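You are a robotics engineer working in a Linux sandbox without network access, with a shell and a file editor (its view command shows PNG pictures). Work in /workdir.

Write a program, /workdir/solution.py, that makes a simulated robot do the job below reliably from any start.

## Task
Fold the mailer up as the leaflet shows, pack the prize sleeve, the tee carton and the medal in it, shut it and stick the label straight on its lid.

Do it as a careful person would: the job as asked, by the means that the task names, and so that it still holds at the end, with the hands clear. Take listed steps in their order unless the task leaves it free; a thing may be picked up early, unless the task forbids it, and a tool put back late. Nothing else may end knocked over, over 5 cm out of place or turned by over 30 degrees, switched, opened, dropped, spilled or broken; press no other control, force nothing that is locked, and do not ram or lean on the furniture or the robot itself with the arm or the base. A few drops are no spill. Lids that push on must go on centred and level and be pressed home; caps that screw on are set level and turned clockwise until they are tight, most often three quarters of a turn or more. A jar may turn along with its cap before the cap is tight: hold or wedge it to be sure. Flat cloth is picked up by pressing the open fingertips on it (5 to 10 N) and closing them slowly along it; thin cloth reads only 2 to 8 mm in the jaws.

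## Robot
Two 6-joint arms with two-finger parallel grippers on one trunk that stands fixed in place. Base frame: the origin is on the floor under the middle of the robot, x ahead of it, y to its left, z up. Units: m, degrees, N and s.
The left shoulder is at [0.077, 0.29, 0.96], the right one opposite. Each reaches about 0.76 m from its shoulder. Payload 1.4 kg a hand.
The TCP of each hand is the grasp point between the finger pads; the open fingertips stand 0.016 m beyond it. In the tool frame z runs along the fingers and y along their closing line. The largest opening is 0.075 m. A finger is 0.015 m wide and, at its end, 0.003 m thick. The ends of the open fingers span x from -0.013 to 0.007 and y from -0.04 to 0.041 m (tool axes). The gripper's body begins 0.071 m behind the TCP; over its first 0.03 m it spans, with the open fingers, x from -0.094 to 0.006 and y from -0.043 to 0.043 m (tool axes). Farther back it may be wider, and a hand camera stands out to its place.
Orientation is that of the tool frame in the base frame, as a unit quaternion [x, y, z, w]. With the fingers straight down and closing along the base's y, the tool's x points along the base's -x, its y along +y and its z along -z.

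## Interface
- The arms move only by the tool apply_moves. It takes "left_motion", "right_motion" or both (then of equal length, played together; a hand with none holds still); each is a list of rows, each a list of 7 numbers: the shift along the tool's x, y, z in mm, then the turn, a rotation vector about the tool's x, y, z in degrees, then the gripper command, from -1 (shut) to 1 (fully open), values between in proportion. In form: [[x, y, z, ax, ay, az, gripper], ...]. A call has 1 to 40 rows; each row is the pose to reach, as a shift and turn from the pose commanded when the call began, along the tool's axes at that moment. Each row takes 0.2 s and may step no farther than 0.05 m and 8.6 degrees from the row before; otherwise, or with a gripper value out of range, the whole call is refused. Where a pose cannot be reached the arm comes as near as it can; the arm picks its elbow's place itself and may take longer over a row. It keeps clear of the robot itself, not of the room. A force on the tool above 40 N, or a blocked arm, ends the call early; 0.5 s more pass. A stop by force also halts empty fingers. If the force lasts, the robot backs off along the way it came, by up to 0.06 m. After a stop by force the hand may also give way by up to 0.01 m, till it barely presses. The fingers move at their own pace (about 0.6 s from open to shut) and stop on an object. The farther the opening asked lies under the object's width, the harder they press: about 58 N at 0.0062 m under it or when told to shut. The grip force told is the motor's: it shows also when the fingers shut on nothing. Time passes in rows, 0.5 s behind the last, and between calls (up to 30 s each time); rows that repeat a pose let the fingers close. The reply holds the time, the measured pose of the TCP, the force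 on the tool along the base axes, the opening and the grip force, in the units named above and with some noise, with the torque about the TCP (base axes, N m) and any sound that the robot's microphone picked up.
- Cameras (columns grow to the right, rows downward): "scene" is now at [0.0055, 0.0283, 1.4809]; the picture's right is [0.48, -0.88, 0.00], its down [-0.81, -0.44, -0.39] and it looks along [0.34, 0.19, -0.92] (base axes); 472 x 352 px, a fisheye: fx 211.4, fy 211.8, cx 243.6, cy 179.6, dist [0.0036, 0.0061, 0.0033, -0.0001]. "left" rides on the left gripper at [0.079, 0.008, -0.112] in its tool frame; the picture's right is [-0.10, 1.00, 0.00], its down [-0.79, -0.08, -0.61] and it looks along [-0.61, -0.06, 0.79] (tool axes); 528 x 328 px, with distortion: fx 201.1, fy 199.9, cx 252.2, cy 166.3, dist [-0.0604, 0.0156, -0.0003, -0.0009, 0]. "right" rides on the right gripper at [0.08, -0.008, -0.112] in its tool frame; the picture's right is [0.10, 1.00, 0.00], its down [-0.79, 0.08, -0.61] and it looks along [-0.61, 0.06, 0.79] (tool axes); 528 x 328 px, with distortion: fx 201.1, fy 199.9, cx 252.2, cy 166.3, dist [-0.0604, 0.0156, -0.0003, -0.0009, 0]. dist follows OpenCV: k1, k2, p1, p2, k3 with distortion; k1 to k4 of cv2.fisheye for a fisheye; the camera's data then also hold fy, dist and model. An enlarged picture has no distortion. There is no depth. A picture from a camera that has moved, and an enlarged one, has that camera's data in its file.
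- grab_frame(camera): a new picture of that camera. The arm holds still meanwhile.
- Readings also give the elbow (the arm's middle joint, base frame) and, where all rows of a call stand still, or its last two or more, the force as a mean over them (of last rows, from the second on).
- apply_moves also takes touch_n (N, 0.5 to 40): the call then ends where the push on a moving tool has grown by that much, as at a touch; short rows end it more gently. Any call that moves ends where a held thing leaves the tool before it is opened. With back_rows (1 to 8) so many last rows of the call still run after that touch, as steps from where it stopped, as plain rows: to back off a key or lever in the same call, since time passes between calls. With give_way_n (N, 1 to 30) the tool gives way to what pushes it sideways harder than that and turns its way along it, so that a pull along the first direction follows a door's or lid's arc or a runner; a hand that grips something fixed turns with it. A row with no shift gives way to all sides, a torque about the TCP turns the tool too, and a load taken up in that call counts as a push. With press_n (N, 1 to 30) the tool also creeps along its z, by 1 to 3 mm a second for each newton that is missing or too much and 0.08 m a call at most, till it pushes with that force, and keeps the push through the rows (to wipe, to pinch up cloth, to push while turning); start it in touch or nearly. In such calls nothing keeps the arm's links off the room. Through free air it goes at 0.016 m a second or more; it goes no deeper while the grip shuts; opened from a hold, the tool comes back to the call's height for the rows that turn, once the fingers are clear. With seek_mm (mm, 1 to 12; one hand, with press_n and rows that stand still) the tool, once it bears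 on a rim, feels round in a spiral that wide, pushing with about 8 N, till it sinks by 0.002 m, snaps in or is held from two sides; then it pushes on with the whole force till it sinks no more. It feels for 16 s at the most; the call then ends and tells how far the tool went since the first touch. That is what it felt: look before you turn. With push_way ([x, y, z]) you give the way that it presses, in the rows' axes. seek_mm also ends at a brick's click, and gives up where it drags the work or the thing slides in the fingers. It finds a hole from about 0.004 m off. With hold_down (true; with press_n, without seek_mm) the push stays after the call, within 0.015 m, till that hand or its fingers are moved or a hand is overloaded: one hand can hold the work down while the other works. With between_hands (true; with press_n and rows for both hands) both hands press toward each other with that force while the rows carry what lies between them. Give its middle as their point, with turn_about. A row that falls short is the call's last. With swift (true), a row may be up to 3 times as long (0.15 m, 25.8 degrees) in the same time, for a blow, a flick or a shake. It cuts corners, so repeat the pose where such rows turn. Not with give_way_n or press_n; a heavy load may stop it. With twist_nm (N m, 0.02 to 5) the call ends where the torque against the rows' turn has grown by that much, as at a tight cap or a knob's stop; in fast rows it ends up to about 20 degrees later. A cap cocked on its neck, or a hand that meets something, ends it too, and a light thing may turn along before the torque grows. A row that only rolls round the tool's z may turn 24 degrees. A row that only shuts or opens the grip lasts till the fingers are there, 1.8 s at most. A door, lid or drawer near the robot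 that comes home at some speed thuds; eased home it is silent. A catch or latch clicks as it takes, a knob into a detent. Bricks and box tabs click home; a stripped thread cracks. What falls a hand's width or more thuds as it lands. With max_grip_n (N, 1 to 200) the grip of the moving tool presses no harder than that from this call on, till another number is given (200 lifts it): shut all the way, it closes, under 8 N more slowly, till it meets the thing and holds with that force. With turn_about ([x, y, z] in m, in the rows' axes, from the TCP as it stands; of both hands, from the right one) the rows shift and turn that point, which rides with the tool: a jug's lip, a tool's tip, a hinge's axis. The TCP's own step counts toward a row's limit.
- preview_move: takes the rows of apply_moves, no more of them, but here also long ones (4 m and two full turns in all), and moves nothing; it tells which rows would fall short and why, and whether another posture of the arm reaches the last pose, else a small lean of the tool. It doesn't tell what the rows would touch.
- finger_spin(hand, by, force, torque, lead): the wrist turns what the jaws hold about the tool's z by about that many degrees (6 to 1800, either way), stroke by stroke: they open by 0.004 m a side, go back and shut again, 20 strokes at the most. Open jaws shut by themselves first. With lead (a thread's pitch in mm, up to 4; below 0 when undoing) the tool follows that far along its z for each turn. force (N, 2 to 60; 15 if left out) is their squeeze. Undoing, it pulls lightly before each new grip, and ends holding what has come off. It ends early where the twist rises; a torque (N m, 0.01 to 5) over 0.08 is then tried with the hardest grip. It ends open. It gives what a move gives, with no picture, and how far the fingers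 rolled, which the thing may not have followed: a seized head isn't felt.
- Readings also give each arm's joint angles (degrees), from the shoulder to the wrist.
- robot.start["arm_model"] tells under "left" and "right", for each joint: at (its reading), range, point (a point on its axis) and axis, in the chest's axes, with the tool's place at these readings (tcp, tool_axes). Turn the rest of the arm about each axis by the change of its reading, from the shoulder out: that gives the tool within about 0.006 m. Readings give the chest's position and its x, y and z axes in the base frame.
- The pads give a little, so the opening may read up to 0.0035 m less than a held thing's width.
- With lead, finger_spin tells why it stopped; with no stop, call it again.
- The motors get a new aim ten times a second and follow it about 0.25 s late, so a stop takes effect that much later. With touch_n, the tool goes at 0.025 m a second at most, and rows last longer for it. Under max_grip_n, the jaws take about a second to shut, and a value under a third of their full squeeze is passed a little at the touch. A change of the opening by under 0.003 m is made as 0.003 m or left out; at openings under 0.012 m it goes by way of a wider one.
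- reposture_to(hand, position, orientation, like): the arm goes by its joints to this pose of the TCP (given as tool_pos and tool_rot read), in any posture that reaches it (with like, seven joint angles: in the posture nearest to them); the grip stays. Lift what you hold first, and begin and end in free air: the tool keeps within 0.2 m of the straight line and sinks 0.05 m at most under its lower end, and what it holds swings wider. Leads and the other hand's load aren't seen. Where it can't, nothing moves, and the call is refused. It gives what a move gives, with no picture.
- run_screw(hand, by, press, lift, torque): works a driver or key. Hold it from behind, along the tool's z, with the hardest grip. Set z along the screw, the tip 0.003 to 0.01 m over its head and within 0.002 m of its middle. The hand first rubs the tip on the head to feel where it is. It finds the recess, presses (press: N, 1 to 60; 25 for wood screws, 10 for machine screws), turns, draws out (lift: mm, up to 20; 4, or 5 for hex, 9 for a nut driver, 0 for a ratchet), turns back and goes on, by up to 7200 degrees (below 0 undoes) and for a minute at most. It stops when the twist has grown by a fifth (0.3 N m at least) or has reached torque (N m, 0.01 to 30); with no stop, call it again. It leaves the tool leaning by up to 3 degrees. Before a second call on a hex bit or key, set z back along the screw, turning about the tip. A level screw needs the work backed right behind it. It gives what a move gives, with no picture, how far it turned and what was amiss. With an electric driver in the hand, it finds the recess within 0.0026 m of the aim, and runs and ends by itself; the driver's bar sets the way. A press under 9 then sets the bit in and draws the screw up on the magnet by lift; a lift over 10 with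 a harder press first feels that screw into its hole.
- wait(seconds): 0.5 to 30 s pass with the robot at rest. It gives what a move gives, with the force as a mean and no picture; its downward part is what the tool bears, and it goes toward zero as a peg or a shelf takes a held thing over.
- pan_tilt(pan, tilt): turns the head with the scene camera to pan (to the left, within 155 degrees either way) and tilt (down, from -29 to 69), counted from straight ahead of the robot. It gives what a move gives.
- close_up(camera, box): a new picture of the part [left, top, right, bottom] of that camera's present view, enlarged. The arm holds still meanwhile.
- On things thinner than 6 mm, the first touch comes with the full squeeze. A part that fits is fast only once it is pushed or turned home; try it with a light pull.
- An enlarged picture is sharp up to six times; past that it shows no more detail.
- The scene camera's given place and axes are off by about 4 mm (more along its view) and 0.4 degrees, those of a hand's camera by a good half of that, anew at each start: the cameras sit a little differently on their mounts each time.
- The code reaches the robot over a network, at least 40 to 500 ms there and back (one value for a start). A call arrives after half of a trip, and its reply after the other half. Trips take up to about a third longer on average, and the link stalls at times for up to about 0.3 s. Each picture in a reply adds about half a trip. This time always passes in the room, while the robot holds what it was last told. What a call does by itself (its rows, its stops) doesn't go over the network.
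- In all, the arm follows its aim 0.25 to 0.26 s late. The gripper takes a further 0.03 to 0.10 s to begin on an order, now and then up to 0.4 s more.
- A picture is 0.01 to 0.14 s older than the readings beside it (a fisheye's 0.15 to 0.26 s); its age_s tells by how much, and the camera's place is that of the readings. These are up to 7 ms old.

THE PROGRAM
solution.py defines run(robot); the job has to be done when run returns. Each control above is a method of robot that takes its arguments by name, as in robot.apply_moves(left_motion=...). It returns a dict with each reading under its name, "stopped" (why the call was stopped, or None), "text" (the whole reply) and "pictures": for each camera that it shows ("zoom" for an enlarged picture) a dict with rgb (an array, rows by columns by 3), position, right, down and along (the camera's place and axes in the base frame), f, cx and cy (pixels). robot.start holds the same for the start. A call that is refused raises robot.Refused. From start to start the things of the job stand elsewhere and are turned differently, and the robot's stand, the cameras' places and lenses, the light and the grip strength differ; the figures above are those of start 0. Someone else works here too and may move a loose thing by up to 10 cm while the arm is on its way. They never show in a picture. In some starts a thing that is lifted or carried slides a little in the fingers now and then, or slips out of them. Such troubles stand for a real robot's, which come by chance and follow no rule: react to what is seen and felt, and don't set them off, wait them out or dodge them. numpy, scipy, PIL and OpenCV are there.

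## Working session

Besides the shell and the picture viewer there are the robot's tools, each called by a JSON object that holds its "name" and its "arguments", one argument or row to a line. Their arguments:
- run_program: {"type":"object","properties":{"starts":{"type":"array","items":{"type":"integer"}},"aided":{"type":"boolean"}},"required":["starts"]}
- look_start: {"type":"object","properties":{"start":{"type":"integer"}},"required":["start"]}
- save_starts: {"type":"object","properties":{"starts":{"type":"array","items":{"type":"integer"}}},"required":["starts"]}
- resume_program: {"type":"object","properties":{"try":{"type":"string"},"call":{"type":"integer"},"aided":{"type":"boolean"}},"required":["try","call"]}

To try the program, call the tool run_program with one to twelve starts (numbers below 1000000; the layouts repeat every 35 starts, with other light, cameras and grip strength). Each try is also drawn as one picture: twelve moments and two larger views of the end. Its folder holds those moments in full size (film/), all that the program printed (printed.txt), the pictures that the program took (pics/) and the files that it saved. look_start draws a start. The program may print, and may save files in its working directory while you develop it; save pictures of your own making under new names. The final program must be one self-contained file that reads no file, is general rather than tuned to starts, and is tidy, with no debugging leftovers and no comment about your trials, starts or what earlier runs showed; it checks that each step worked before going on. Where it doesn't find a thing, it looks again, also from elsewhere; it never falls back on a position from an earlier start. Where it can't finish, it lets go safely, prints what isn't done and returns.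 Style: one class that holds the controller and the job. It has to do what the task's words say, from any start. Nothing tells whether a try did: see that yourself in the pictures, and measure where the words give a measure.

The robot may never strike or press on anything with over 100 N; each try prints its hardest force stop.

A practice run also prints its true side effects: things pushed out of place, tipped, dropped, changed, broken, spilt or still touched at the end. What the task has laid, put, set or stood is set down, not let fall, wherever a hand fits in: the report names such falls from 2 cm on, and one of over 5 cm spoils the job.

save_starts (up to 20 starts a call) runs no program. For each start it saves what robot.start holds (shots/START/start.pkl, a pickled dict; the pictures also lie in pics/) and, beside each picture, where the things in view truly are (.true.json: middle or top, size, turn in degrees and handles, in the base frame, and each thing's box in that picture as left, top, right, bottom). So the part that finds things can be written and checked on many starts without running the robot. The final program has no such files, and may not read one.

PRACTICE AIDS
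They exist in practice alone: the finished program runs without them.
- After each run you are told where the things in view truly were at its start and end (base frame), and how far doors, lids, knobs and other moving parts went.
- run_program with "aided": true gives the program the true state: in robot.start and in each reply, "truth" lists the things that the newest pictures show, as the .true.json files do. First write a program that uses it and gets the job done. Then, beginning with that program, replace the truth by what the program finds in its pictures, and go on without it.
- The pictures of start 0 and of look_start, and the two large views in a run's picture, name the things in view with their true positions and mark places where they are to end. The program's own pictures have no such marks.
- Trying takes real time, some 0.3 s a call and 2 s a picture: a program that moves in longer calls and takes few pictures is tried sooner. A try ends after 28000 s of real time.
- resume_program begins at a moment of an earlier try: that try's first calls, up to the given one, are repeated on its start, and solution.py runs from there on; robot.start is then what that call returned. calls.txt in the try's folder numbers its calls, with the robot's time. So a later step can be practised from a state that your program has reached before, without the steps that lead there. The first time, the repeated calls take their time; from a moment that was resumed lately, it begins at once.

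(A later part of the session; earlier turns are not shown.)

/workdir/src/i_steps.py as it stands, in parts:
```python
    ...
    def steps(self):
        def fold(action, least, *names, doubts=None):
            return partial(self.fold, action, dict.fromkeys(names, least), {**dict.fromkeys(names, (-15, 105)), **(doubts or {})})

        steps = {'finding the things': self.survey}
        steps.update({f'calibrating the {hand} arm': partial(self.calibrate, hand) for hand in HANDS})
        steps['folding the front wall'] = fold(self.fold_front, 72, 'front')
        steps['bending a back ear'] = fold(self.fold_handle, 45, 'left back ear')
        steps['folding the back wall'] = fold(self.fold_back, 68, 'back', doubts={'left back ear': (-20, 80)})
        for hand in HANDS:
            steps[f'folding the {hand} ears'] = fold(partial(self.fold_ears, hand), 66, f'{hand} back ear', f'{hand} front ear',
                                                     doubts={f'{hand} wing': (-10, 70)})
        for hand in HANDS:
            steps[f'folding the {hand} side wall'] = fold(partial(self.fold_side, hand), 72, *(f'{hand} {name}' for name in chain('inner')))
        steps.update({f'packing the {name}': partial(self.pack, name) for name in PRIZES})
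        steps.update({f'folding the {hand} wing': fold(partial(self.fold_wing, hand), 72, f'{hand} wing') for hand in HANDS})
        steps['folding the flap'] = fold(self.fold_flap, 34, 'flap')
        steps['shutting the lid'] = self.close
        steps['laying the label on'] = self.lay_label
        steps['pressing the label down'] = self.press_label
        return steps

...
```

```bash
cd /workdir && cat src/d_control.py
```

```text
class MailerJob:
    """The arms' controller and the job. A step that goes wrong raises RuntimeError and is tried again."""

    FRICTION = np.array([0.15, 0.25, 0.3, 0.22, 0.22, 0.2])  # degrees by which each joint trails its command
    AMPLE = 9.0  # ease beyond this is of no further use
    LEVER = np.array([1, 1, 2.5])  # mm that a unit of a place's x, y and yaw counts for

    def __init__(self, robot):
        self.robot, self.reply = robot, robot.start
        self.errors = {hand: ERROR_MEAN.copy() for hand in HANDS}
        self.sent = {hand: self.read(hand) for hand in HANDS}
        self.joints = {hand: inverse(hand, *self.sent[hand]) for hand in HANDS}
        self.aim = {hand: (*self.actual(hand), self.width(hand), np.array(TIP), np.zeros(3)) for hand in HANDS}
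        self.heading = {hand: np.zeros(6) for hand in HANDS}
        self.scene, self.scene_error = None, np.zeros(6)
        self.box, self.things, self.stations, self.packed = None, {}, {}, []
        self.folds = {crease(panel, hand): 0.0 for panel in list(PANELS)[1:] for hand in HANDS}
        self.edge, self.leaflet = None, None

    # ------------------------------------------------------------ readings

    def call(self, control, **arguments):
        reply = getattr(self.robot, control)(**arguments)
        if 'left_tool_pos' in reply:
            self.reply = reply
        return reply

    def read(self, hand):
        tool = Rotation.from_quat(self.reply[f'{hand}_tool_rot']).as_matrix()
        return np.array(self.reply[f'{hand}_tool_pos']) * 1000 - TABLE, tool

    def width(self, hand):
        return self.reply[f'{hand}_width'] * 1000

    def error(self, hand, q, count=ARM_ERRORS):
        return error_basis(hand, q)[:, :count] @ self.errors[hand][:count]

    def actual(self, hand):
        tcp, tool = self.read(hand)
        error = self.error(hand, inverse(hand, tcp, tool))
        return tcp + error[:3], matrix_of(error[3:]) @ tool

    def where(self, hand, tip=TIP, place=None):
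        """Where a point of the tool is, in the frame that the hand's poses are given in."""
        tcp, tool = self.actual(hand)
        point = tcp + tool @ np.multiply(tip, (1, SIDE[hand], 1))
        return to_local(self.box if place is None else place, point) * (SIDE[hand], 1, 1)

    def lag(self, hand):
        """How much higher the hand's pushing point is than it was told to be."""
        (tcp, tool), (goal, turned, _, tip, _) = self.actual(hand), self.aim[hand]
        return (tcp - goal + (tool - turned) @ tip)[2]

    def spheres(self, hand, q=None, load=()):
        """Balls that make up the hand, its load and its arm."""
        tcp, tool, pivots, _ = forward(hand, inverse(hand, *self.actual(hand)) if q is None else q)
        centres, radii = hand_spheres(self.width(hand))
        arm = through(pivots[1:5], 50)
        girth = np.where(np.minimum(norm(arm - pivots[2]), norm(arm - pivots[4]) + 60) < 110, 65, 50)
        return np.vstack([[*centres, *load] @ tool.T + tcp, arm]), np.r_[radii, [0] * len(load), girth]

    def robot_spheres(self):
        centres, radii = (np.concatenate(part) for part in zip(*map(self.spheres, HANDS)))
        return centres, radii + np.minimum(0.15 * radii + 4, 8)

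    # ------------------------------------------------------------ motion

    def joints_for(self, hand, tcp, tool, tip, force):
        """Joint command that truly puts the tool at a pose and has its soft joints push with a force."""
        q = nearest_joints(hand, tcp, tool, tip)
        for _ in range(2):
            error = self.error(hand, q)
            q = nearest_joints(hand, tcp - error[:3], matrix_of(-error[3:]) @ tool, tip)
        tcp, tool, pivots, axes = forward(hand, q)
        q += np.cross(axes, tcp + tool @ tip - pivots) @ force / STIFFNESS
        return nearest_joints(hand, *forward(hand, q)[:2], tip)

    def rows_for(self, aims, step, swing):
        """Joint commands and openings that take each hand straight through its aims, all hands in step."""
        rows = {hand: [] for hand in aims}
        for goals in zip(*aims.values()):
            legs = {hand: (self.aim[hand], goal) for hand, goal in zip(aims, goals)}
            count = max(max(norm(b[0] - a[0]) / step, norm(vector_of(a[1].T @ b[1])) / swing, norm(b[4] - a[4]) / 6)
                        for a, b in legs.values())
            for hand, (a, b) in legs.items():
                for share in np.linspace(0, 1, int(count) + 2)[1:]:
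                    tcp, _, width, tip, force = (p + (q - p) * share for p, q in zip(a, b))
                    tool = a[1] @ matrix_of(vector_of(a[1].T @ b[1]) * share)
                    rows[hand].append((self.joints_for(hand, tcp, tool, tip, force), width))
                self.aim[hand] = b
        return rows

    def motion(self, hand, rows):
        """Tool poses to send for these rows, with a lead for the joints' friction."""
        poses = []
        for q, width in rows:
            self.heading[hand] = np.clip(self.heading[hand] + (q - self.joints[hand]) * 5, -1, 1)
            self.joints[hand] = q
            poses.append((*forward(hand, q + self.FRICTION * self.heading[hand])[:2], width))
        return poses

    def batch(self, queue):
        """As many of the queued poses as fit in a call, in steps that the robot takes: each row's index and poses."""
        rows, last = [], self.sent
        for index, poses in enumerate(zip(*queue.values())):
            legs = {hand: (*last[hand][:2], tcp - last[hand][0], vector_of(last[hand][1].T @ tool), width)
                    for hand, (tcp, tool, width) in zip(queue, poses)}
            count = 1 + int(max(max(norm(leg[2]) / 49, norm(leg[3]) / 8.5) for leg in legs.values()))
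            if len(rows) + count > 40:
                break
            for share in np.linspace(0, 1, count + 1)[1:]:
                last = {hand: (tcp + shift * share, tool @ matrix_of(swing * share), width)
                        for hand, (tcp, tool, shift, swing, width) in legs.items()}
                rows.append((index, last))
        return rows

    def relative(self, hand, tcp, tool, width):
        origin, axes = self.sent[hand]
        return np.r_[(tcp - origin) @ axes, vector_of(axes.T @ tool), np.clip(width / 37.5 - 1, -1, 1)].tolist()

    def send(self, moves, hold=0, **options):
        """Play each hand's rows in as many calls as they need, and go on after harmless stops."""
        queue, cuts = {hand: self.motion(hand, part + part[-1:] * hold) for hand, part in moves.items()}, 0
        while any(queue.values()):
            rows = self.batch(queue)
            motions = {f'{hand}_motion': [self.relative(hand, *poses[hand]) for _, poses in rows] for hand in queue}
            reply = self.call('apply_moves', **motions, **options)
            text, stop = reply['text'], reply['stopped']
            cut = re.search(r'(?:stopped in|as the arm can:) row (\d+)', text)
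            index, poses = rows[min(int(cut[1]), len(rows)) - 1 if cut else -1]
            short = 1000 * max(map(float, re.findall(r'short by ([\d.]+) m', text)), default=0)
            self.sent.update({hand: pose[:2] for hand, pose in poses.items()})
            for hand in HANDS:
                unloaded = norm(self.read(hand)[0] - self.sent[hand][0]) < short + 5
                if stop or (f'{hand} hand out of reach' in text and (unloaded or short > 20)):
                    self.sent[hand] = self.read(hand)
            cuts += bool(cut or stop)
            struck = stop and 'left the tool' not in text and not any(f'({hand} hand)' in text for hand in set(HANDS) - set(moves))
            if struck or cuts > 4 or (short > 20 and 'would meet' in text):
                raise RuntimeError(f'a move was cut short ({stop or "out of reach"})')
            queue = {hand: part[index + (not stop):] for hand, part in queue.items()}
            for hand in set(HANDS) - set(queue) if stop else ():  # a stop drops the command of the resting hand too
                queue[hand] = self.motion(hand, [(self.joints[hand], self.aim[hand][2])]) * len(queue[OTHER[hand]])

    def move(self, hand, *poses, place=None, step=30, swing=8, **options):
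        """Take a hand through poses in straight lines."""
        place = self.box if place is None else place
        self.send(self.rows_for({hand: [placed(hand, pose, place) for pose in poses]}, step, swing), **options)

    def route(self, hand, goal, load):
        """A way through joint space to the goal that keeps hand and load off everything on the table."""
        start, others = inverse(hand, *self.aim[hand][:2]), self.spheres(OTHER[hand])
        other_arm = arm_points(OTHER[hand], *self.sent[OTHER[hand]])
        card = cKDTree(outline_points(mailer_solids(self.box, self.folds))) if self.box is not None else None

        def cost(keys):
            path = through([start, *keys, goal], 4)
            tcp, tool = (np.array(part) for part in zip(*(forward(hand, q)[:2] for q in path)))
            centres, radii = (np.concatenate(part) for part in zip(*(self.spheres(hand, q, load) for q in path)))
            gaps = [centres[:, 2], self.room(centres, self.things), (norm(centres[:, None] - others[0]) - 1.35 * others[1]).min(1)]
            gaps += [card.query(centres)[0] - 4] if card else []
            crowding = np.maximum(18 + radii - np.min(gaps, 0), 0) ** 2
            margins = [reach_margin(hand, tcp, tool), arms_apart(arm_points(hand, tcp, tool), other_arm) / 3 - 8]
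            return len(path) + crowding.sum() / 10 - np.minimum(margins, 0).sum() * 10

        options = [[]]
        if cost([]) > np.max(abs(goal - start)) / 4 + 8:
            ends, random = [forward(hand, q)[:2] for q in (start, goal)], np.random.default_rng(0)
            for _ in range(40):
                detour = random.uniform((-90, -40, 0), (30, 160, 140)) * (1, -SIDE[hand], 1)
                options.append([inverse(hand, tcp + detour * random.uniform(0.1, 1, 3), tool) for tcp, tool in ends])
        return through([start, *min(options, key=cost), goal], 12)

    def adrift(self, hand):
        """In free air: whether the robot's idea of the command has parted from ours, which is then set right."""
        parted = norm(self.read(hand)[0] - self.sent[hand][0]) > 8
        if parted:
            self.sent[hand], self.aim[hand] = self.read(hand), (*self.actual(hand), *self.aim[hand][2:])
        return parted

    def travel(self, hand, pose, place=None, load=()):
        """Take a hand to a pose through free air; load holds points of what it carries, in tool axes."""
        aim = placed(hand, pose, self.box if place is None else place)
        self.adrift(hand)
        if norm(aim[0] - self.aim[hand][0]) + norm(vector_of(aim[1].T @ self.aim[hand][1])) + abs(aim[2] - self.aim[hand][2]) < 1:
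            return
        path = self.route(hand, inverse(hand, *aim[:2]), load)
        self.send(self.rows_for({hand: [(*forward(hand, q)[:2], *aim[2:]) for q in path]}, 48, 8.3), hold=1,
                  max_grip_n=GENTLE if len(load) else FIRM)
        if self.adrift(hand):
            self.move(hand, pose, place=place, hold=1)

    def park(self, *hands):
        for hand in hands:
            self.travel(hand, PARKED, ROBOT)

    def wait(self, seconds):
        self.call('wait', seconds=seconds)

    # ------------------------------------------------------------ pictures

    def camera(self, source, picture):
        """A picture with its camera's place corrected."""
        if source == 'scene':
            pivot, error = picture['position'] * 1000 - TABLE, self.scene_error
        else:
            pivot, error = self.read(source)[0], self.error(source, inverse(source, *self.read(source)), None)
        rot = matrix_of(error[3:])
        position = pivot + error[:3] + rot @ (picture['position'] * 1000 - TABLE - pivot)
        axes = {axis: rot @ picture[axis] for axis in ('right', 'down', 'along')}
        return dict(picture, position=(position + TABLE) / 1000, **axes)

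    def view(self, source, points, margin, pitch=1.0):
        """A new top view around these points, from the scene camera (enlarged) or a hand's camera."""
        picture = self.scene if source == 'scene' else self.call('grab_frame', camera=source)['pictures'][source]
        camera = self.camera(source, picture)
        flat = shadow(camera['position'] * 1000 - TABLE, points)
        flat = np.clip(flat, np.min(points, 0)[:2] - 150, np.max(points, 0)[:2] + 150)
        low, high = flat.min(0) - margin, flat.max(0) + margin
        if source == 'scene':
            pixels = project(camera, [(x, y, 0) for x in np.linspace(low[0], high[0], 3) for y in (low[1], high[1])])
            box = np.clip([pixels.min(0), pixels.max(0) + 1], 0, picture['rgb'].shape[1::-1]).astype(int)
            camera = self.camera(source, self.call('close_up', camera=source, box=box.ravel().tolist())['pictures']['zoom'])
        view = top_view(camera, (low + high) / 2, np.max(high - low) / 2, pitch, self.robot_spheres())
        return self.on_table(view) if source == 'scene' else view

    def on_table(self, view):
        """A scene view less the leaflet and the floor."""
        if self.leaflet:
            steps = np.arange(len(view.seen)) * view.pitch
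            grid = np.stack(np.meshgrid(view.corner[0] + steps, view.corner[1] + steps), -1)
            view.seen[(sample(*self.leaflet, grid) < 4) | (grid[..., 0] < self.edge - 4)] = 0
        return view
```

```bash
cd /workdir && cat src/a_base.py
```

```text
"""Fold up the mailer, pack the three prizes, shut the lid and stick the label on it.

Lengths are in mm and angles in degrees; world axes are the base's, with z counted from the table top.
A place is (x, y, yaw) on the table. Hand poses are given in the frame of a place as the right hand needs
them, and are mirrored in x for the left hand.
"""
import re
from collections import namedtuple
from contextlib import suppress
from functools import partial
from itertools import product

import cv2
import numpy as np
from scipy.ndimage import binary_fill_holes, distance_transform_edt, map_coordinates
from scipy.optimize import lsq_linear
from scipy.spatial import cKDTree
from scipy.spatial.transform import Rotation

HANDS = ('left', 'right')
SIDE = {'left': -1, 'right': 1}
OTHER = {'left': 'right', 'right': 'left'}
X, Y, Z = np.eye(3)
TABLE = 740 * Z
MIDDLE = 480 * X  # of the arms' working range


# ---------------------------------------------------------------- geometry

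def sin(angle):
    return np.sin(np.radians(angle))


def cos(angle):
    return np.cos(np.radians(angle))


def atan(y, x):
    return np.degrees(np.arctan2(y, x))


def norm(vectors):
    return np.linalg.norm(vectors, axis=-1)


def wrap(angle, period=360):
    return (angle + period / 2) % period - period / 2


def turn(axis, angle):
    """Rotation matrix about a unit axis; an array of angles gives a stack of them."""
    skew = np.array([[0, -axis[2], axis[1]], [axis[2], 0, -axis[0]], [-axis[1], axis[0], 0]])
    angle = np.asarray(angle)[..., None, None]
    return np.eye(3) + sin(angle) * skew + (1 - cos(angle)) * (skew @ skew)


def matrix_of(vector):
    return Rotation.from_rotvec(np.radians(vector)).as_matrix()


def vector_of(matrix):
    return np.degrees(Rotation.from_matrix(matrix).as_rotvec())


def to_world(place, points):
    place = np.asarray(place, float)
    return (turn(Z, place[..., 2]) @ np.asarray(points)[..., None])[..., 0] + place * (1, 1, 0)


def to_local(place, points):
    return (np.asarray(points) - (place[0], place[1], 0)) @ turn(Z, place[2])


def through(keys, step):
    """Values that lead from the first key through the others, no more than a step apart."""
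    keys = np.array(keys, float)
    return [value for a, b in zip(keys, keys[1:]) for value in np.linspace(a, b, int(np.max(abs(b - a)) / step) + 2)[1:]]


# ---------------------------------------------------------------- the arms

JOINT_RANGE = np.array([[-148, -88, 20, -88, 2, -118], [173, 118, 162, 88, 178, 118]])
STIFFNESS = np.radians([80, 80, 80, 10, 10, 10]) * 1000  # N mm a degree
LINK_WEIGHTS = 9.81 * np.array([1.2, 0.9, 0.45, 0.4, 0.7])
WRIST, CAMERA_MOUNT = np.array([(-44, 0, -166.3), (80, 0, -112)])  # in tool axes
STAND = (156, 100)  # x and z of the upper front edge of the robot's stand
ARM_GUARD = np.add.outer(*[[52, 60, 74, 45, 57, 40, 55, 80]] * 2)  # the robot keeps the two arms' points so far apart
ARM_GUARD[5:, 5:] -= 45  # the wrists are kept apart by the poses themselves
ARM_ERRORS = 15  # the entries of the error model that concern the fingers; the rest concern the camera
ERROR_MEAN = np.r_[[0] * 6, 0.08, 0.12, 0.6, 1.1, [0] * 11]
ERROR_SPREAD = np.r_[[2] * 6, 0.06, 0.08, 0.6, 0.8, 7, 7, 4, 0.4, 0.8, [3] * 3, [0.3] * 3]


def forward(hand, q):
    """TCP, tool axes, and a point on and the direction of each joint's axis."""
    s = SIDE[hand]
    pivots = np.array([(60, 220), (80, 220), (80, 484), (325, 544), (399, 544), (399, 544), (565.3, 500)])
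    pivots = np.insert(pivots, 1, -300 * s, axis=1)
    axes, tool = np.array([Z * s, Y, Y, Y, -Z * s, X * s]), turn(Y, 90)
    for i, angle in enumerate(q - np.array([0, 0, 90, 0, 90, 0])):
        rot = turn(axes[i], angle)
        pivots[i:], axes[i:], tool = (pivots[i:] - pivots[i]) @ rot.T + pivots[i], axes[i:] @ rot.T, rot @ tool
    return pivots[6], tool, pivots[:6], axes


def inverse(hand, tcp, tool):
    """Joint angles for a tool pose, or a stack of them; a pose too far off gives an elbow out of range."""
    s, upper, fore = SIDE[hand], 264, np.hypot(245, 60)
    wrist = tcp + tool @ WRIST - (60, -300 * s, 220)
    azimuth = atan(wrist[..., 1], wrist[..., 0])
    local = turn(Z, -azimuth) @ tool
    yaw = np.degrees(np.arcsin(np.clip(local[..., 1, 2], -1, 1)))
    pitch = atan(-local[..., 2, 2], local[..., 0, 2])
    out, up = norm(wrist[..., :2]) - 20 - 74 * cos(pitch), wrist[..., 2] + 74 * sin(pitch)
    stretch = (out ** 2 + up ** 2 - upper ** 2 - fore ** 2) / (2 * upper * fore)
    bend = np.degrees(np.arccos(np.clip(stretch, -1, 1))) - 100 * np.maximum(stretch - 1, 0)
    shoulder = atan(out, up) - atan(fore * sin(bend), upper + fore * cos(bend))
    elbow = bend + atan(60, 245)
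    rest = turn(Z, -yaw) @ turn(Y, -pitch) @ local
    return np.stack([s * azimuth, shoulder, elbow, wrap(pitch - shoulder - elbow + 90), 90 - s * yaw,
                     s * atan(rest[..., 2, 1], rest[..., 1, 1])], -1)


def reach_margin(hand, tcp, tool):
    """Degrees left to the nearest joint limit, or the like for the room between the hand and the robot's stand."""
    q = inverse(hand, tcp, tool)
    margin = np.minimum(q - JOINT_RANGE[0], JOINT_RANGE[1] - q).min(-1)
    for centre, radius in ((WRIST, 52), (WRIST + 90 * Z, 63), (CAMERA_MOUNT, 30), (0 * Z, 30)):
        beyond = (tcp + tool @ centre)[..., ::2] - STAND
        margin = np.minimum(margin, (norm(np.maximum(beyond, 0)) - radius) / 3)
    return margin


def nearest_joints(hand, tcp, tool, tip):
    """Joint angles within their ranges; at a limit the tool leans, but its tip keeps its place."""
    q, limits = inverse(hand, tcp, tool), JOINT_RANGE + [[1], [-1]]
    for _ in range(4 * (q != np.clip(q, *limits)).any()):
        q = np.clip(q, *limits)
        at, rot, pivots, axes = forward(hand, q)
        slopes = np.c_[np.radians(np.cross(axes, at + rot @ tip - pivots)), axes / 3].T
        q += lsq_linear(slopes, np.r_[tcp - at + (tool - rot) @ tip, vector_of(tool @ rot.T) / 3], np.clip(limits - q, -9, 9)).x
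    return q


def arm_points(hand, tcp, tool):
    """Points from the middle of the upper arm to the wrist."""
    q, wrist = inverse(hand, tcp, tool), tcp + tool @ WRIST
    links = np.stack([turn(Z, SIDE[hand] * q[..., 0]) @ turn(Y, q[..., 1:last].sum(-1) - crank) @ Z
                      for last, crank in ((2, 0), (3, atan(60, 245)), (4, 0))], -2)
    lengths = [(130, 252, 74), (65, 252, 74), (0, 252, 74), (0, 160, 74), (0, 70, 74), (0, 0, 74), (0, 0, 37), (0, 0, 0)]
    return wrist[..., None, :] - lengths @ links


def arms_apart(one, other):
    """The room between two arms' points beyond what the robot insists on."""
    return (norm(one[..., None, :] - other[..., None, :, :]) - ARM_GUARD).min((-2, -1))


def error_basis(hand, q):
    """True less read tool pose (shift, turn) for a unit of each joint offset, sag, base and camera error."""
    tcp, tool, pivots, axes = forward(hand, q)

    def twist(axis, point):
        return np.r_[np.radians(np.cross(axis, tcp - point)), axis]

    centres = np.vstack([(pivots[1:4] + pivots[2:5]) / 2, pivots[4] + np.outer([10, 70], tool[:, 2])])
    joints = [twist(axis, pivot) for axis, pivot in zip(axes, pivots)]
    sag = [joints[i] * (LINK_WEIGHTS[i - 1:] @ np.cross(Z, centres[i - 1:] - pivots[i]) @ axes[i]) / 1000
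           for i in range(1, 5)]
    base = [*np.eye(6)[:3], twist(X, pivots[1]), twist(Y, pivots[1])]
    camera = [np.r_[axis, 0, 0, 0] for axis in tool.T] + [twist(axis, tcp + tool @ CAMERA_MOUNT) for axis in tool.T]
    return np.array(joints + sag + base + camera).T


def hand_spheres(width):
    """Centres (tool axes) and radii of balls that make up a hand."""
    fingers = [(x, s * (width / 2 + r / 2), 16 - back, r) for s in (-1, 1)
               for back, r in ((5, 7), (20, 9), (40, 13), (64, 18)) for x in (7 - r / 2, r / 2 - 13 - 0.7 * back)]
    body = [(x, y, -90, 26) for x in (-74, -44, -14) for y in (-22, 22)] + [(-44, 0, z, 40) for z in (-130, -166, -200)]
    balls = np.array(fingers + body + [(18, 0, -126, 15), (44, 0, -126, 15), (84, 0, -118, 30)])
    return balls[:, :3], balls[:, 3]


# ---------------------------------------------------------------- the things

CARD = 2.7
EAR = [(80, 52), (88, 54.5), (124, 55.5), (124, 88), (99.5, 102.5), (80, 104)]
FLAP = [(66.5, 200.6), (66.5, 228), (64.5, 238), (59.5, 245), (52, 250), (43, 251.5)]
FRONT = [(0, -96), (7, -98.5), (10.5, -106), (80, -106), (80, -104), (80, -52), (80, -49)]
BACK = [(80, 49), (80, 52), (80, 104), (80, 106.3), (72, 106.3)]
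LID = [(72, 106.3), (72, 108), (72, 194), (72, 200.6), (66.5, 200.6)]


def both_halves(half):
    return half + [(-x, y) for x, y in half[::-1] if x]


# name: parent, a point on the crease, outline in the flat blank; those from 'outer' on are there twice
PANELS = {
    'floor': (None, None, both_halves([(83.3, -49), (83.3, 49)])),
    'front': ('floor', -49 * Y, both_halves(FRONT)),
    'back': ('floor', 49 * Y, both_halves(BACK)),
    'lid': ('back', 106.3 * Y, both_halves(LID)),
    'flap': ('lid', 200.6 * Y, both_halves(FLAP)),
    'outer': ('floor', 83.3 * X, [(83.3, -50.3), (140.3, -50.3), (140.3, 50.3), (83.3, 50.3)]),
    'top': ('outer', 140.3 * X, [(140.3, -46.3), (147.2, -46.3), (147.2, 46.3), (140.3, 46.3)]),
    'inner': ('top', 147.2 * X, [(147.2, -46.3), (201, -43.3), (201, 43.3), (147.2, 46.3)]),
    'front ear': ('front', 80 * X, [(x, -y) for x, y in EAR[::-1]]),
    'back ear': ('back', 80 * X, EAR),
    'wing': ('lid', 72 * X, [(72, 108), (90, 115), (103, 126), (119, 148), (119, 177), (72, 194)]),
}
MIDDLE_PANELS = list(PANELS)[:5]
SIZES = {'sleeve': (43, 88, 43), 'tee carton': (40, 76, 18), 'medal': (50, 50, 18), 'block': (84, 104, 64),
         'open box': (245, 125, 205), 'shut box': (170, 102, 60)}
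PRIZES = ('sleeve', 'tee carton', 'medal')
LABEL = np.array([(28, -36, 0), (28, 36, 0), (-28, 36, 0), (-28, -36, 0)])
LABEL_GRIP = -23 * Y
BLOCK_BEHIND_LABEL = 15 * Y  # the block's size includes the label's free end


def crease(panel, hand):
    """Name of a panel's fold angle on that hand's side."""
    return panel if panel in MIDDLE_PANELS else f'{hand} {panel}'


def panel_frame(panel, folds):
    """Rotation and shift that take a panel from the flat blank to where these fold angles put it."""
    parent, hinge, _ = PANELS[panel]
    if parent is None:
        return np.eye(3), CARD / 2 * Z
    rot, shift = panel_frame(parent, folds)
    own = turn(np.array([hinge[1], -hinge[0], 0]) / norm(hinge), folds.get(panel, 0))
    return rot @ own, shift + rot @ (hinge - own @ hinge)


def chain(panel):
    """The panels that lead from the floor to this one."""
    return chain(PANELS[panel][0]) + [panel] if PANELS[panel][0] else []


def folded(panel, angles):
    """A panel's frame for the last fold angles of its chain; those before them lie flat."""
    return panel_frame(panel, dict(zip(chain(panel)[::-1], np.atleast_1d(angles)[::-1])))


def panel_faces(panel):
    """The two printed faces of a flat panel and the faces of its cut edges, all wound anticlockwise."""
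    outline = np.insert(np.array(PANELS[panel][2], float), 2, 0, axis=1)
    hinges = [hinge for name, (parent, hinge, _) in PANELS.items() if parent and panel in (name, parent)]
    up = CARD / 2 * Z
    faces = [(outline + up, 1), (outline[::-1] - up, 1)]
    for a, b in zip(outline, np.roll(outline, -1, 0)):
        if not any(np.allclose(abs(np.array([a, b]) @ hinge), hinge @ hinge) for hinge in hinges):
            faces.append((np.array([a - up, b - up, b + up, a + up]), 0))
    return faces


FACES = {panel: panel_faces(panel) for panel in PANELS}


def mailer_solids(place, folds):
    """Each panel's faces (corners, whether printed) in the world."""
    solids = []
    for hand in HANDS:
        own = {panel: folds.get(crease(panel, hand), 0) for panel in PANELS}
        axes = turn(Z, place[2]) * (SIDE[hand], 1, 1)
        for panel in PANELS:
            if hand == 'right' or panel not in MIDDLE_PANELS:
                rot, shift = panel_frame(panel, own)
                rot, shift = (axes @ rot).T, axes @ shift + (place[0], place[1], 0)
                solids.append([(face[::SIDE[hand]] @ rot + shift, printed) for face, printed in FACES[panel]])
    return solids


def thing_solids(name, place, base=0, slope=0):
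    """A prize's faces, or the label's, which may slope down from where it is held."""
    if name == 'label':
        corners = (LABEL - LABEL_GRIP) @ turn(X, slope) + LABEL_GRIP + (base or SIZES['block'][2]) * Z
        return [[(to_world(place, corners), 1)]]
    width, length, height = SIZES[name]
    low = to_world(place, [(x * width / 2, y * length / 2, base) for x, y in both_halves([(1, -1), (1, 1)])])
    high = low + height * Z
    return [[(high, 1)] + [(np.array([low[i - 1], low[i], high[i], high[i - 1]]), 1) for i in range(4)]]


def outline_points(solids, pitch=12):
    """Points along the rim of each solid's first face, and along a rim half that size."""
    rims = [np.array(through([*solid[0][0], solid[0][0][0]], pitch)) for solid in solids]
    return np.vstack(rims + [(rim[::2] + rim.mean(0)) / 2 for rim in rims])


def cuboid_distance(place, size, points):
    beyond = abs(to_local(place, points)) - (size[0] / 2, size[1] / 2, size[2])
    return norm(np.maximum(beyond, 0)) + np.minimum(beyond.max(-1), 0)
```

```bash
cd /workdir && cat src/f_look.py src/g_plan.py; cat dev/lg dev/keep dev/S.py | head -60
```

```text
    # ------------------------------------------------------------ finding things

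    def overview(self):
        """Top view of the whole table."""
        self.scene = self.call('grab_frame', camera='scene')['pictures']['scene']
        return self.on_table(top_view(self.camera('scene', self.scene), MIDDLE, 640, 3, self.robot_spheres()))

    def find_table(self):
        """Find the table's near edge and map the distance to the leaflet."""
        view = self.overview()
        share = (np.maximum(colour_map(view, 'table'), colour_map(view, 'mailer')) * view.seen).sum(0) / (view.seen.sum(0) + 1)
        ahead = view.corner[0] + np.arange(len(share)) * view.pitch
        self.edge = ahead[np.argmax(np.convolve(share, [1] * 5 + [-1] * 5, 'same') * (ahead > 100))]
        white = binary_fill_holes(np.pad(colour_map(view, 'leaflet') * view.seen > 0.5, ((0, 0), (0, 1)), 'maximum'))
        white = cv2.morphologyEx(np.uint8(white[:, :-1] & (ahead > self.edge)), cv2.MORPH_OPEN, disc(view, 36))
        if not white.any():
            raise RuntimeError('the leaflet was not found')
        self.leaflet = view, np.maximum(distance_transform_edt(1 - white) * view.pitch - 6, 0)

    def measure(self, name, near, source='scene', **lie):
        """The place of a prize or the label near a spot, or None."""
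        solids = partial(thing_solids, name, **lie)
        view = self.view(source, outline_points(solids(near)), 50)
        colour = colour_map(view, name)
        place = search(view, colour, solids, near, near[2] + np.arange(-90, 90, 6), 2)
        place, covariance, matched = fit(view, colour, solids, place, (10, 10, 10), (5, 3, 2))
        return place if matched > 0.55 and np.diag(covariance).max() < 2 else None

    def find(self, name):
        """Measure a thing where it was; else look over the whole table, at last with the hands out of the way."""
        for attempt in range(name not in self.things, 3):
            near = self.things.get(name)
            if attempt:
                self.park(*HANDS[:2 * attempt - 2])
                view = self.overview()
                near = search(view, colour_map(view, name), lambda place: thing_solids(name, place), MIDDLE, range(-180, 0, 20), 2)
            place = self.measure(name, near)
            if place is not None:
                self.things[name] = place
                return place
        raise RuntimeError(f'the {name} was not found')

    def find_block(self):
        """Measure the label and the block that it lies on; the label's free end is its frame's -y."""
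        if 'block' in self.things:
            self.things['label'] = np.r_[to_world(self.things['block'], -BLOCK_BEHIND_LABEL)[:2], self.things['block'][2]]
        try:
            label = self.find('label')
        finally:
            self.things.pop('label', None)
        label[2] = wrap(label[2] + 90, 180) - 90
        self.things['block'] = np.r_[to_world(label, BLOCK_BEHIND_LABEL)[:2], label[2]]
        return label

    def watch(self, doubts=None):
        """Measure the mailer's place and folds; doubts give a range for each fold that is not known roughly."""
        names = list(self.folds)

        def solids(values):
            return mailer_solids(values[:3], dict(self.folds, **dict(zip(names, values[3:]))))

        for attempt in range(3):
            near = self.box
            if attempt or near is None:
                view = self.overview()
                yaws = range(-180, 180, 8) if self.folds['back'] < 45 else self.box[2] + np.arange(-64, 65, 8)
                near = search(view, colour_map(view, 'mailer'), solids, MIDDLE, yaws, 4)
            view = self.view('scene', outline_points(solids(near)), 45)
            colour = colour_map(view, 'mailer')
            near = search(view, colour, solids, near, near[2] + np.arange(-24, 25, 4), 4)
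            near = fit(view, colour, solids, near, (20, 20, 10), (10, 5, 3))[0]
            values = [*near, *likely_folds(view, colour, near, self.folds, doubts or {}).values()]
            values, covariance, self.matched = fit(view, colour, solids, values, [5, 5, 3] + [3] * len(names), (5, 3, 2))
            if self.matched > 0.45 and np.diag(covariance)[:3].max() < 2:
                self.box, self.folds = values[:3], dict(zip(names, values[3:]))
                return
        raise RuntimeError('the mailer was not recognised')

    def watch_lid(self):
        """From above, a lid that stands ajar looks shut; so a hand's camera looks along it from the side."""
        hand = max(HANDS, key=lambda hand: self.ease(hand, [BESIDE_LID], self.box, self.things)[0])
        self.travel(hand, BESIDE_LID)
        camera = self.camera(hand, self.call('grab_frame', camera=hand)['pictures'][hand])
        colour = colour_map(View(np.float32(camera['rgb']), 1, *[None] * 4), 'mailer')
        self.park(hand)
        for angle in range(0, 91, 2):
            rot, shift = folded('lid', (90, angle))
            above = to_world(self.box, [rot @ (x, y, -7) + shift for x in (-20, 0) for y in range(176, 197, 2)])
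            self.folds['lid'] = angle
            if np.mean(map_coordinates(colour, project(camera, above).T[::-1], order=1)) > 0.5:
                break
        self.watch({'lid': (-15, 55), 'flap': (30, 120)} if self.folds['lid'] < 52 else None)

    # ------------------------------------------------------------ planning

    def room(self, points, things):
        """Distance from each point to the leaflet or the nearest of these things."""
        gaps = [sample(*self.leaflet, np.clip(points, -600, 1100)) if self.leaflet else np.full(points.shape[:-1], np.inf)]
        return np.min(gaps + [cuboid_distance(place, SIZES[name], points) for name, place in things.items() if name in SIZES], 0)

    def fixtures(self):
        return {'block': self.things['block']}

    def ease(self, hand, poses, places, things):
        """How easily the hand takes all the poses at each place; below zero it cannot, or would touch something."""
        places = np.reshape(places, (-1, 3))
        ease = np.full(len(places), self.AMPLE)
        for pose in poses:
            live, (centres, radii) = ease > -self.AMPLE, hand_spheres(pose.width)
            tcp, tool, _, tip, _ = placed(hand, pose, places[live])
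            gap = (self.room(tcp[:, None] + centres @ tool.swapaxes(1, 2), things) - radii).min(1)
            if pose.at[2] < 5:  # fingers that bear on the table need it under them
                gap = np.minimum(gap, (tcp + tool @ TIP)[:, 0] - abs(tool[:, 0, 1]) * pose.width / 2 - self.edge - 4)
            ease[live] = np.min([ease[live], reach_margin(hand, tcp, tool), gap / 2], 0)
        return ease

    def box_ease(self, folds, places):
        """The like for the mailer, which must stay off the fixtures and on the table."""
        places = np.reshape(places, (-1, 1, 3))
        points = to_world(places, outline_points(mailer_solids((0, 0, 0), folds), 35))
        gaps = [self.room(points, self.fixtures()).min(1), points[..., 0].min(1) - max(self.edge - 80, STAND[0]),
                places[:, 0, 0] - self.edge - 65]
        return np.minimum(np.min(gaps, 0) / 2, self.AMPLE)

    def hold_ease(self, station, places, things):
        """The ease of each way to hold the mailer at each place, with regard to the working arm too."""
        (hand, work), = STATIONS[station].work.items()
        places, holder = np.reshape(places, (-1, 3)), OTHER[hand]
        worker = np.array([arm_points(hand, *placed(hand, pose, places)[:2]) for pose in work])

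        def spare(pose):
            return arms_apart(worker, arm_points(holder, *placed(holder, pose, places)[:2])).min(0) / 3 - 4

        return np.array([np.min([self.ease(holder, poses, places, things), *map(spare, poses)], 0)
                         for poses in STATIONS[station].holds])

    def best_hold(self, station, place, things):
        return STATIONS[station].holds[self.hold_ease(station, place, things).argmax()]

    def fitness(self, station, places):
        """How well each place suits a station, in terms of ease."""
        (folds, work, holds), places = STATIONS[station], np.reshape(places, (-1, 3))
        tests = [partial(self.box_ease, folds)] + [partial(self.ease, *part, things=self.fixtures()) for part in work.items()]
        tests += [lambda at: self.hold_ease(station, at, self.fixtures()).max(0)] * bool(holds)
        lack = np.zeros(len(places))
        for test in tests:
            live = lack < max(1.5 * self.AMPLE, lack.min() + 1)
            lack[live] = np.hypot(lack[live], self.AMPLE - test(places[live]))
        return self.AMPLE - lack

    def apart(self, a, b):
        return norm(wrap(np.subtract(a, b), np.array([1e4, 1e4, 360])) * self.LEVER)

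    def way(self, start, goal, folds):
        """Places that lead the mailer from one place to another, turning either way and round what is between."""
        def cost(places):
            return len(places) + np.sum((self.AMPLE - self.box_ease(folds, places)) ** 2) / 4

        def path(swing, detour):
            keys = np.linspace(start, (*goal[:2], start[2] + swing), 5)[[0, 1, 3, 4]] + np.outer([0, 1, 1, 0], detour)
            return np.array([start, *through(keys * self.LEVER, 12) / self.LEVER])

        swing = wrap(goal[2] - start[2])
        swings = [swing, swing - np.copysign(360, swing)][:1 + (abs(swing) > 90)]
        return min((path(swing, (x, y, 0)) for swing in swings for x in (0, -25, 25, 50) for y in (0, 40, -40, 80, 130)), key=cost)

    def plan(self):
        """Choose where the mailer stands for each part of the work, so that it is slid little."""
        grid = np.array(list(product(range(300, 541, 15), range(-120, 301, 20), range(-138, 1, 6))), float)
        trails, costs = [[self.box]], 0
        for station in STATIONS:
            fitness = self.fitness(station, grid)
            good = np.argsort(self.apart(grid, (410, 60, -70)) / 1000 - fitness)[:800]
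            far = self.apart(grid[good, None], [trail[-1] for trail in trails])
            total = costs + far / 100 + (far > 0) - fitness[good, None]
            trails, costs = [trails[i] + [place] for i, place in zip(total.argmin(1), grid[good])], total.min(1)
        self.stations = dict(zip(STATIONS, trails[costs.argmin()][1:]))

    def used_space(self, first):
        """Balls that hold the mailer and the hands from a station on, as far as they come near the table."""
        place, folds, points, balls = self.box, self.folds, [], []
        for station, goal in list(self.stations.items())[list(STATIONS).index(first):]:
            points.extend(to_world(self.way(place, goal, folds)[:, None], outline_points(mailer_solids((0, 0, 0), folds), 30)))
            place, (folds, work, holds) = goal, STATIONS[station]
            for hand in HANDS if holds else work:
                for pose in work.get(hand) or self.best_hold(station, place, self.fixtures()):
                    (tcp, tool), (centres, radii) = placed(hand, pose, place)[:2], hand_spheres(pose.width)
                    balls.append(np.c_[tcp + centres @ tool.T, radii])
        balls = np.vstack(balls + [np.insert(np.vstack(points), 3, 5, axis=1)])
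        return balls[balls[:, 2] - balls[:, 3] < 70]

#!/bin/bash
# lg RUN from [to]
awk -v a=$2 -v b=${3:-9999} '{n=substr($1,2)+0} n>=a&&n<=b' /workdir/runs/$1/log.txt | sed -E 's/>check_grip//; s/fold_//; s/ tilt 0//; s/stage>clear_way>//; s/hand out of reach, approached as far as the arm can: row [0-9]+ //; s/\[([0-9]+) [0-9]+s\]/\1/; s/ +/ /g; s/ \/ None.*//' | cut -c1-${W:-210}
#!/usr/bin/env python3
# keep RUNGLOB: copies watch/measure/approach pictures (with truth) to data/pics
import sys,glob,pickle,shutil,os
os.makedirs('/workdir/data/pics',exist_ok=True); n=0
for f in sorted(glob.glob(f'/workdir/runs/{sys.argv[1]}/p_*.pkl')):
    d=pickle.load(open(f,'rb')); k=d['stack'].split('>')[-2:]
    if k[-1]=='view' and k[0]!='calibrate' and 'calibrate' not in d['stack']:
        r,c=f.split('/')[-2:]; shutil.copy(f,f"/workdir/data/pics/{k[0]}_{r.replace('start','')}_{c[2:]}"); n+=1
print(n)
import glob,pickle,json,os,sys
_src=''.join(open(f).read() for f in sorted(glob.glob('/workdir/src/[a-w]_*.py')))
exec(compile(_src,'src','exec'))
np.set_printoptions(precision=1,suppress=True,linewidth=200)
def load(f):
    d=pickle.load(open(f,'rb')); d['picture']['rgb']=cv2.imdecode(d['picture']['rgb'],1)[:,:,::-1].copy(); return d
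def job(d):
    j=MailerJob.__new__(MailerJob); j.__dict__.update(d['state']); j.reply=d['reply']; return j
def save(name,imgs,cols=4,size=300):
    imgs=[cv2.resize(np.uint8(np.clip(i if i.ndim==3 else np.dstack([i*255]*3),0,255)),(size,size),interpolation=cv2.INTER_AREA if len(i)>size else cv2.INTER_LINEAR) for i in imgs]
    while len(imgs)%cols: imgs.append(imgs[0]*0)
    cv2.imwrite(name,np.vstack([np.hstack(imgs[i:i+cols]) for i in range(0,len(imgs),cols)])[:,:,::-1])
```

```bash
cd /workdir && for r in runs/084_start*; do echo $r; awk '/== STEP 8/{p=1} /== STEP 10/{p=0} p' $r/log.txt | grep -E "watch|STEP|heard|FAILED" | sed -E 's/\[([0-9]+) [0-9]+s\]/\1/; s/watch \[[^]]*\] m[0-9.]+ err \[[^]]*\] tilt [0-9.]+//; s/ (F|B|L|T|[LR]fe|[LR]be|[LR]w)=[-0-9]+(\([-0-9]+\))?//g; s/fold_side>//; s/folding the //; s/ \/ .*//' | cut -c1-70 | head -14 | tr '\n' '|' | sed -E 's/ +/ /g'; echo; done; for r in runs/08[567]_*; do grep -E "peek|tip" $r/log.txt | sed -E 's/\[([0-9]+) [0-9]+s\]//; s/ (F|B|L|T|[LR]fe|[LR]be|[LR]w)=[-0-9]+//g; s/ +/ /g' | cut -c1-110 | head -24; echo; done
```

```text
runs/084_start35
311 == STEP 8 left side wall|319 |330 Li=7|342 Li=11|350 Lt=4(0) Li=8(16)|350 FAILED left side wall : a move was cut short (stopped in row 11 (l|350 == STEP 8 left side wall|358 Lt=4 Li=8|366 Lt=4(0) Li=8(16)|366 FAILED left side wall : a move was cut short (stopped in row 11 (l|366 == STEP 8 left side wall|374 Lt=5 Li=8|384 Lo=28 Lt=4 Li=17|391 Lo=27 Li=15|
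runs/084_start38
269 == STEP 8 left side wall|277 |288 Li=8|298 Lo=28 Li=14|304 Lo=29 Li=13|315 ! move heard: click|318 Lo=88 Lt=90(80) Li=90(99)|318 == STEP 9 right side wall|326 Lo=88 Lt=90(80) Li=90(99)|337 Lo=88 Lt=90(80) Li=90(99) Ri=7|348 Lo=88 Lt=90(80) Li=90(99) Ri=12|356 Lo=88 Ro=30 Lt=90(80) Rt=4 Li=90(99) Ri=16|370 Lo=88 Ro=51 Lt=89(80) Rt=86 Li=90(99) Ri=26|370 FAILED right side wall : a move was cut short (stopped in row 9 (l|
runs/084_start45
346 == STEP 8 left side wall|354 |365 Li=10|375 Lo=29 Li=15|381 Lo=28 Li=13|387 ! move heard: click|395 Lo=88 Lt=90(82) Li=90(97)|395 == STEP 9 right side wall|403 Lo=88 Lt=90(82) Li=90(97)|414 Lo=88 Lt=90(82) Li=90(97) Ri=5|425 Lo=88 Lt=90(82) Li=90(97) Ri=9|433 Lo=88 Ro=28 Lt=90(82) Li=90(97) Ri=14|442 Lo=88 Ro=47 Lt=90(83) Li=90(96) Ri=20|442 FAILED right side wall : the inner wall did not roll into the box|
runs/084_start52
291 == STEP 8 left side wall|299 Ri=5(0)|310 Li=8 Ri=5(0)|320 Lo=28 Li=13|326 Lo=29 Li=13|337 ! move heard: click|340 Lo=88 Lt=90 Li=90|340 == STEP 9 right side wall|348 Lo=88 Lt=90(82) Li=90(98)|359 Lo=88 Lt=90(82) Li=90(98) Ri=8|367 Lo=88 Lt=89 Li=90 Ri=8|367 FAILED right side wall : a move was cut short (stopped in row 10 (|367 == STEP 9 right side wall|375 Lo=88 Lt=89(82) Li=90(98) Ri=7|
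runs/084_start56
272 == STEP 8 left side wall|280 Ri=4(0)|292 Li=8|300 Lt=5(0) Li=5(10) Ri=4|300 FAILED left side wall : a move was cut short (stopped in row 11 (l|300 == STEP 8 left side wall|308 Lt=5 Li=5|319 Lt=5 Li=10|327 Lt=5(-0) Li=10(16)|327 FAILED left side wall : a move was cut short (stopped in row 11 (l|327 == STEP 8 left side wall|335 Lt=5 Li=10|345 Lo=32 Lt=5(1) Li=17|351 Lo=33 Lt=4 Li=16|
runs/084_start61
316 == STEP 8 left side wall|324 |335 Li=7|346 Li=11|356 Lo=29 Lt=4 Li=16|362 Lo=28 Li=15|375 Lo=50 Lt=40(34) Li=76 Ri=4(0)|375 FAILED left side wall : the left outer and left top fold did not s|375 == STEP 8 left side wall|383 Lo=51 Lt=39 Li=75|386 Lo=50 Lt=40(34) Li=75 Ri=4(0)|392 Lo=48 Lt=40 Li=74 Ri=4(0)|402 Lo=48 Lt=43(34) Li=73 Ri=4(0)|402 FAILED left side wall : the inner wall did not roll into the box|
runs/084_start63
257 == STEP 8 left side wall|265 |276 Li=7|287 Li=11|296 Lt=6 Li=6|296 FAILED left side wall : a move was cut short (stopped in row 11 (l|296 == STEP 8 left side wall|304 Lt=6 Li=6|314 Lo=29 Li=16|320 Lo=29 Li=15|335 Lo=50 Lt=64 Li=49|335 FAILED left side wall : the left outer and left top and left inner|
runs/084_start68
267 == STEP 8 left side wall|275 |286 Li=8|296 Lo=31 Li=14|302 Lo=28 Li=12|313 ! move heard: click|316 Lo=89 Lt=90(82) Li=90(97)|316 == STEP 9 right side wall|324 Lo=89 Lt=90(82) Li=90(97)|336 Lo=89 Lt=90(82) Li=90(97) Ri=7|344 Lo=89 Ro=27 Lt=90(82) Li=90(97) Ri=13|353 ! clamp>move heard: click|359 Lo=88 Ro=88 Lt=89(82) Rt=90 Li=90(97) Ri=90|
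 peek raise off [-1.9 2. 0.3] tilt 0 Lo=90 Lt=18 Li=44
 tip [62.6 -3.9 78.4] w 35.7 [-1.3, 1.0, 3.5]
 peek roll5 off [-1.9 2. 0.3] tilt 0 Lo=83 Lt=18 Li=111
 tip [65.7 -8.8 53.2] w 32.9 [0.8, -0.9, 2.2]
 peek roll10 off [-1.9 2. 0.3] tilt 0 Lo=90 Lt=18 Li=137
 tip [ 65. -15.6 33.4] w 24.5 [0.7, -1.1, 1.1]
 peek roll15 off [-1.9 2. -0.7] tilt 0 Lo=90 Lt=18 Li=137
 tip [ 57.2 -18.1 19.2] w 27.6 [1.0, -0.1, 1.1]
 peek roll99 off [ 1.1 4. -2.7] tilt 0 Lo=89 Lt=14 Li=134
 tip [ 52.9 -13. 6. ] w 33.9 [-1.6, 1.5, 2.3]
 peek pull16 off [ 2.1 3. -2.7] tilt 0 Lo=90 Lt=43 Li=127
 tip [ 86.7 -11.2 7. ] w 17.1 [-0.2, 0.1, 3.2]
 peek pull10 off [ 2.1 3. -2.7] tilt 0 Lo=90 Lt=55 Li=122
 tip [ 86.5 -10.9 6.9] w 10.9 [0.1, 0.8, 3.0]
 peek clamp off [ 2.1 3. -2.7] tilt 0 Lo=90 Lt=59 Li=121
 tip [ 81.6 -11.1 7.1] w 8.8 [-0.8, 0.9, -0.5]
 peek released off [ 6.1 3. -1.7] tilt 1 Lo=90 Lt=60 Li=120
 tip [81. -8.1 8. ] w 8.8 [-1.3, 0.3, 0.5]
 peek latch off [ 14.1 -11. -1.7] tilt 6 Lo=90 Lt=62 Li=118
 tip [55.2 -5.3 17.9] w 10.1 [-3.2, 4.8, 13.0]

 peek roll off [-1.9 2. -0.7] tilt 0 Lo=90 Lt=16 Li=138
 tip [ 71.3 -11.2 25.2] w 25.2 [-0.2, -0.1, 1.3] 0.9
 peek pull16 off [-0.9 3. -0.7] tilt 0 Lo=90 Lt=38 Li=129
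 tip [76.5 -8.3 24.9] w 16.4 [-0.8, 0.4, 0.2] 8.8
 peek clamp off [ 0.1 3. -1.7] tilt 1 Lo=90 Lt=43 Li=127
 tip [78.2 -6.5 27.9] w 14.7 [-0.8, 0.7, -1.4] 6.4
 peek push10 off [-0.9 3. -0.7] tilt 0 Lo=90 Lt=54 Li=123
 tip [ 79.1 -12.3 12.9] w 12.3 [1.9, -1.3, 3.9] 5.6
 peek push16 off [-0.9 3. -0.7] tilt 0 Lo=90 Lt=60 Li=120
 tip [ 81.4 -17.8 4.1] w 9.5 [1.8, -0.7, 6.8] 6.4
 peek push22 off [-0.9 3. -0.7] tilt 0 Lo=90 Lt=60 Li=119
 tip [ 81.9 -19.9 2.2] w 9.5 [3.6, -1.5, 13.5] 6.8
 peek push27 off [-0.9 3. -0.7] tilt 0 Lo=90 Lt=60 Li=119
 tip [ 82.4 -22.2 0.2] w 9.5 [2.9, -1.1, 18.4] 6.9

 peek roll off [-0.9 2. -0.7] tilt 0 Lo=90 Lt=14 Li=138
 tip [ 70.5 -12.4 24.1] w 27.3 [-1.2, -0.2, 1.6] 0.3
 peek clamp off [ 2.1 3. -2.7] tilt 0 Lo=90 Lt=55 Li=122
 tip [79.6 -6.2 26.4] w 10.1 [-1.1, 1.0, 0.3] 11.5
 peek push10 off [ 1.1 2. -2.7] tilt 0 Lo=90 Lt=59 Li=121
 tip [ 79.5 -10. 22. ] w 8.8 [-0.7, 3.3, 10.4] 28.7
 peek push16 off [ 1.1 2. -2.7] tilt 0 Lo=90 Lt=59 Li=120
 tip [ 80.7 -11.5 20.4] w 8.8 [-0.3, 1.6, 15.6] 29.0
 peek push22 off [ 1.1 2. -2.7] tilt 0 Lo=90 Lt=60 Li=120
 tip [ 81.8 -14. 18.2] w 8.8 [0.3, 1.3, 19.9] 29.1
 peek push28 off [ 1.1 2. -2.7] tilt 0 Lo=90 Lt=60 Li=119
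 tip [ 82.9 -17. 12.8] w 9.1 [1.6, 1.0, 24.7] 29.3
 peek wait off [ 1.1 2. -2.7] tilt 0 Lo=90 Lt=60 Li=119
 tip [ 82.9 -17.1 12.8] w 9.1 [1.1, 0.6, 23.7] 29.0
 peek lean off [ 1.1 2. -2.7] tilt 0 Lo=90 Lt=63 Li=117
 tip [ 80.5 -13.2 18. ] w 13.6 [0.1, 2.2, 22.9] 20.7
```

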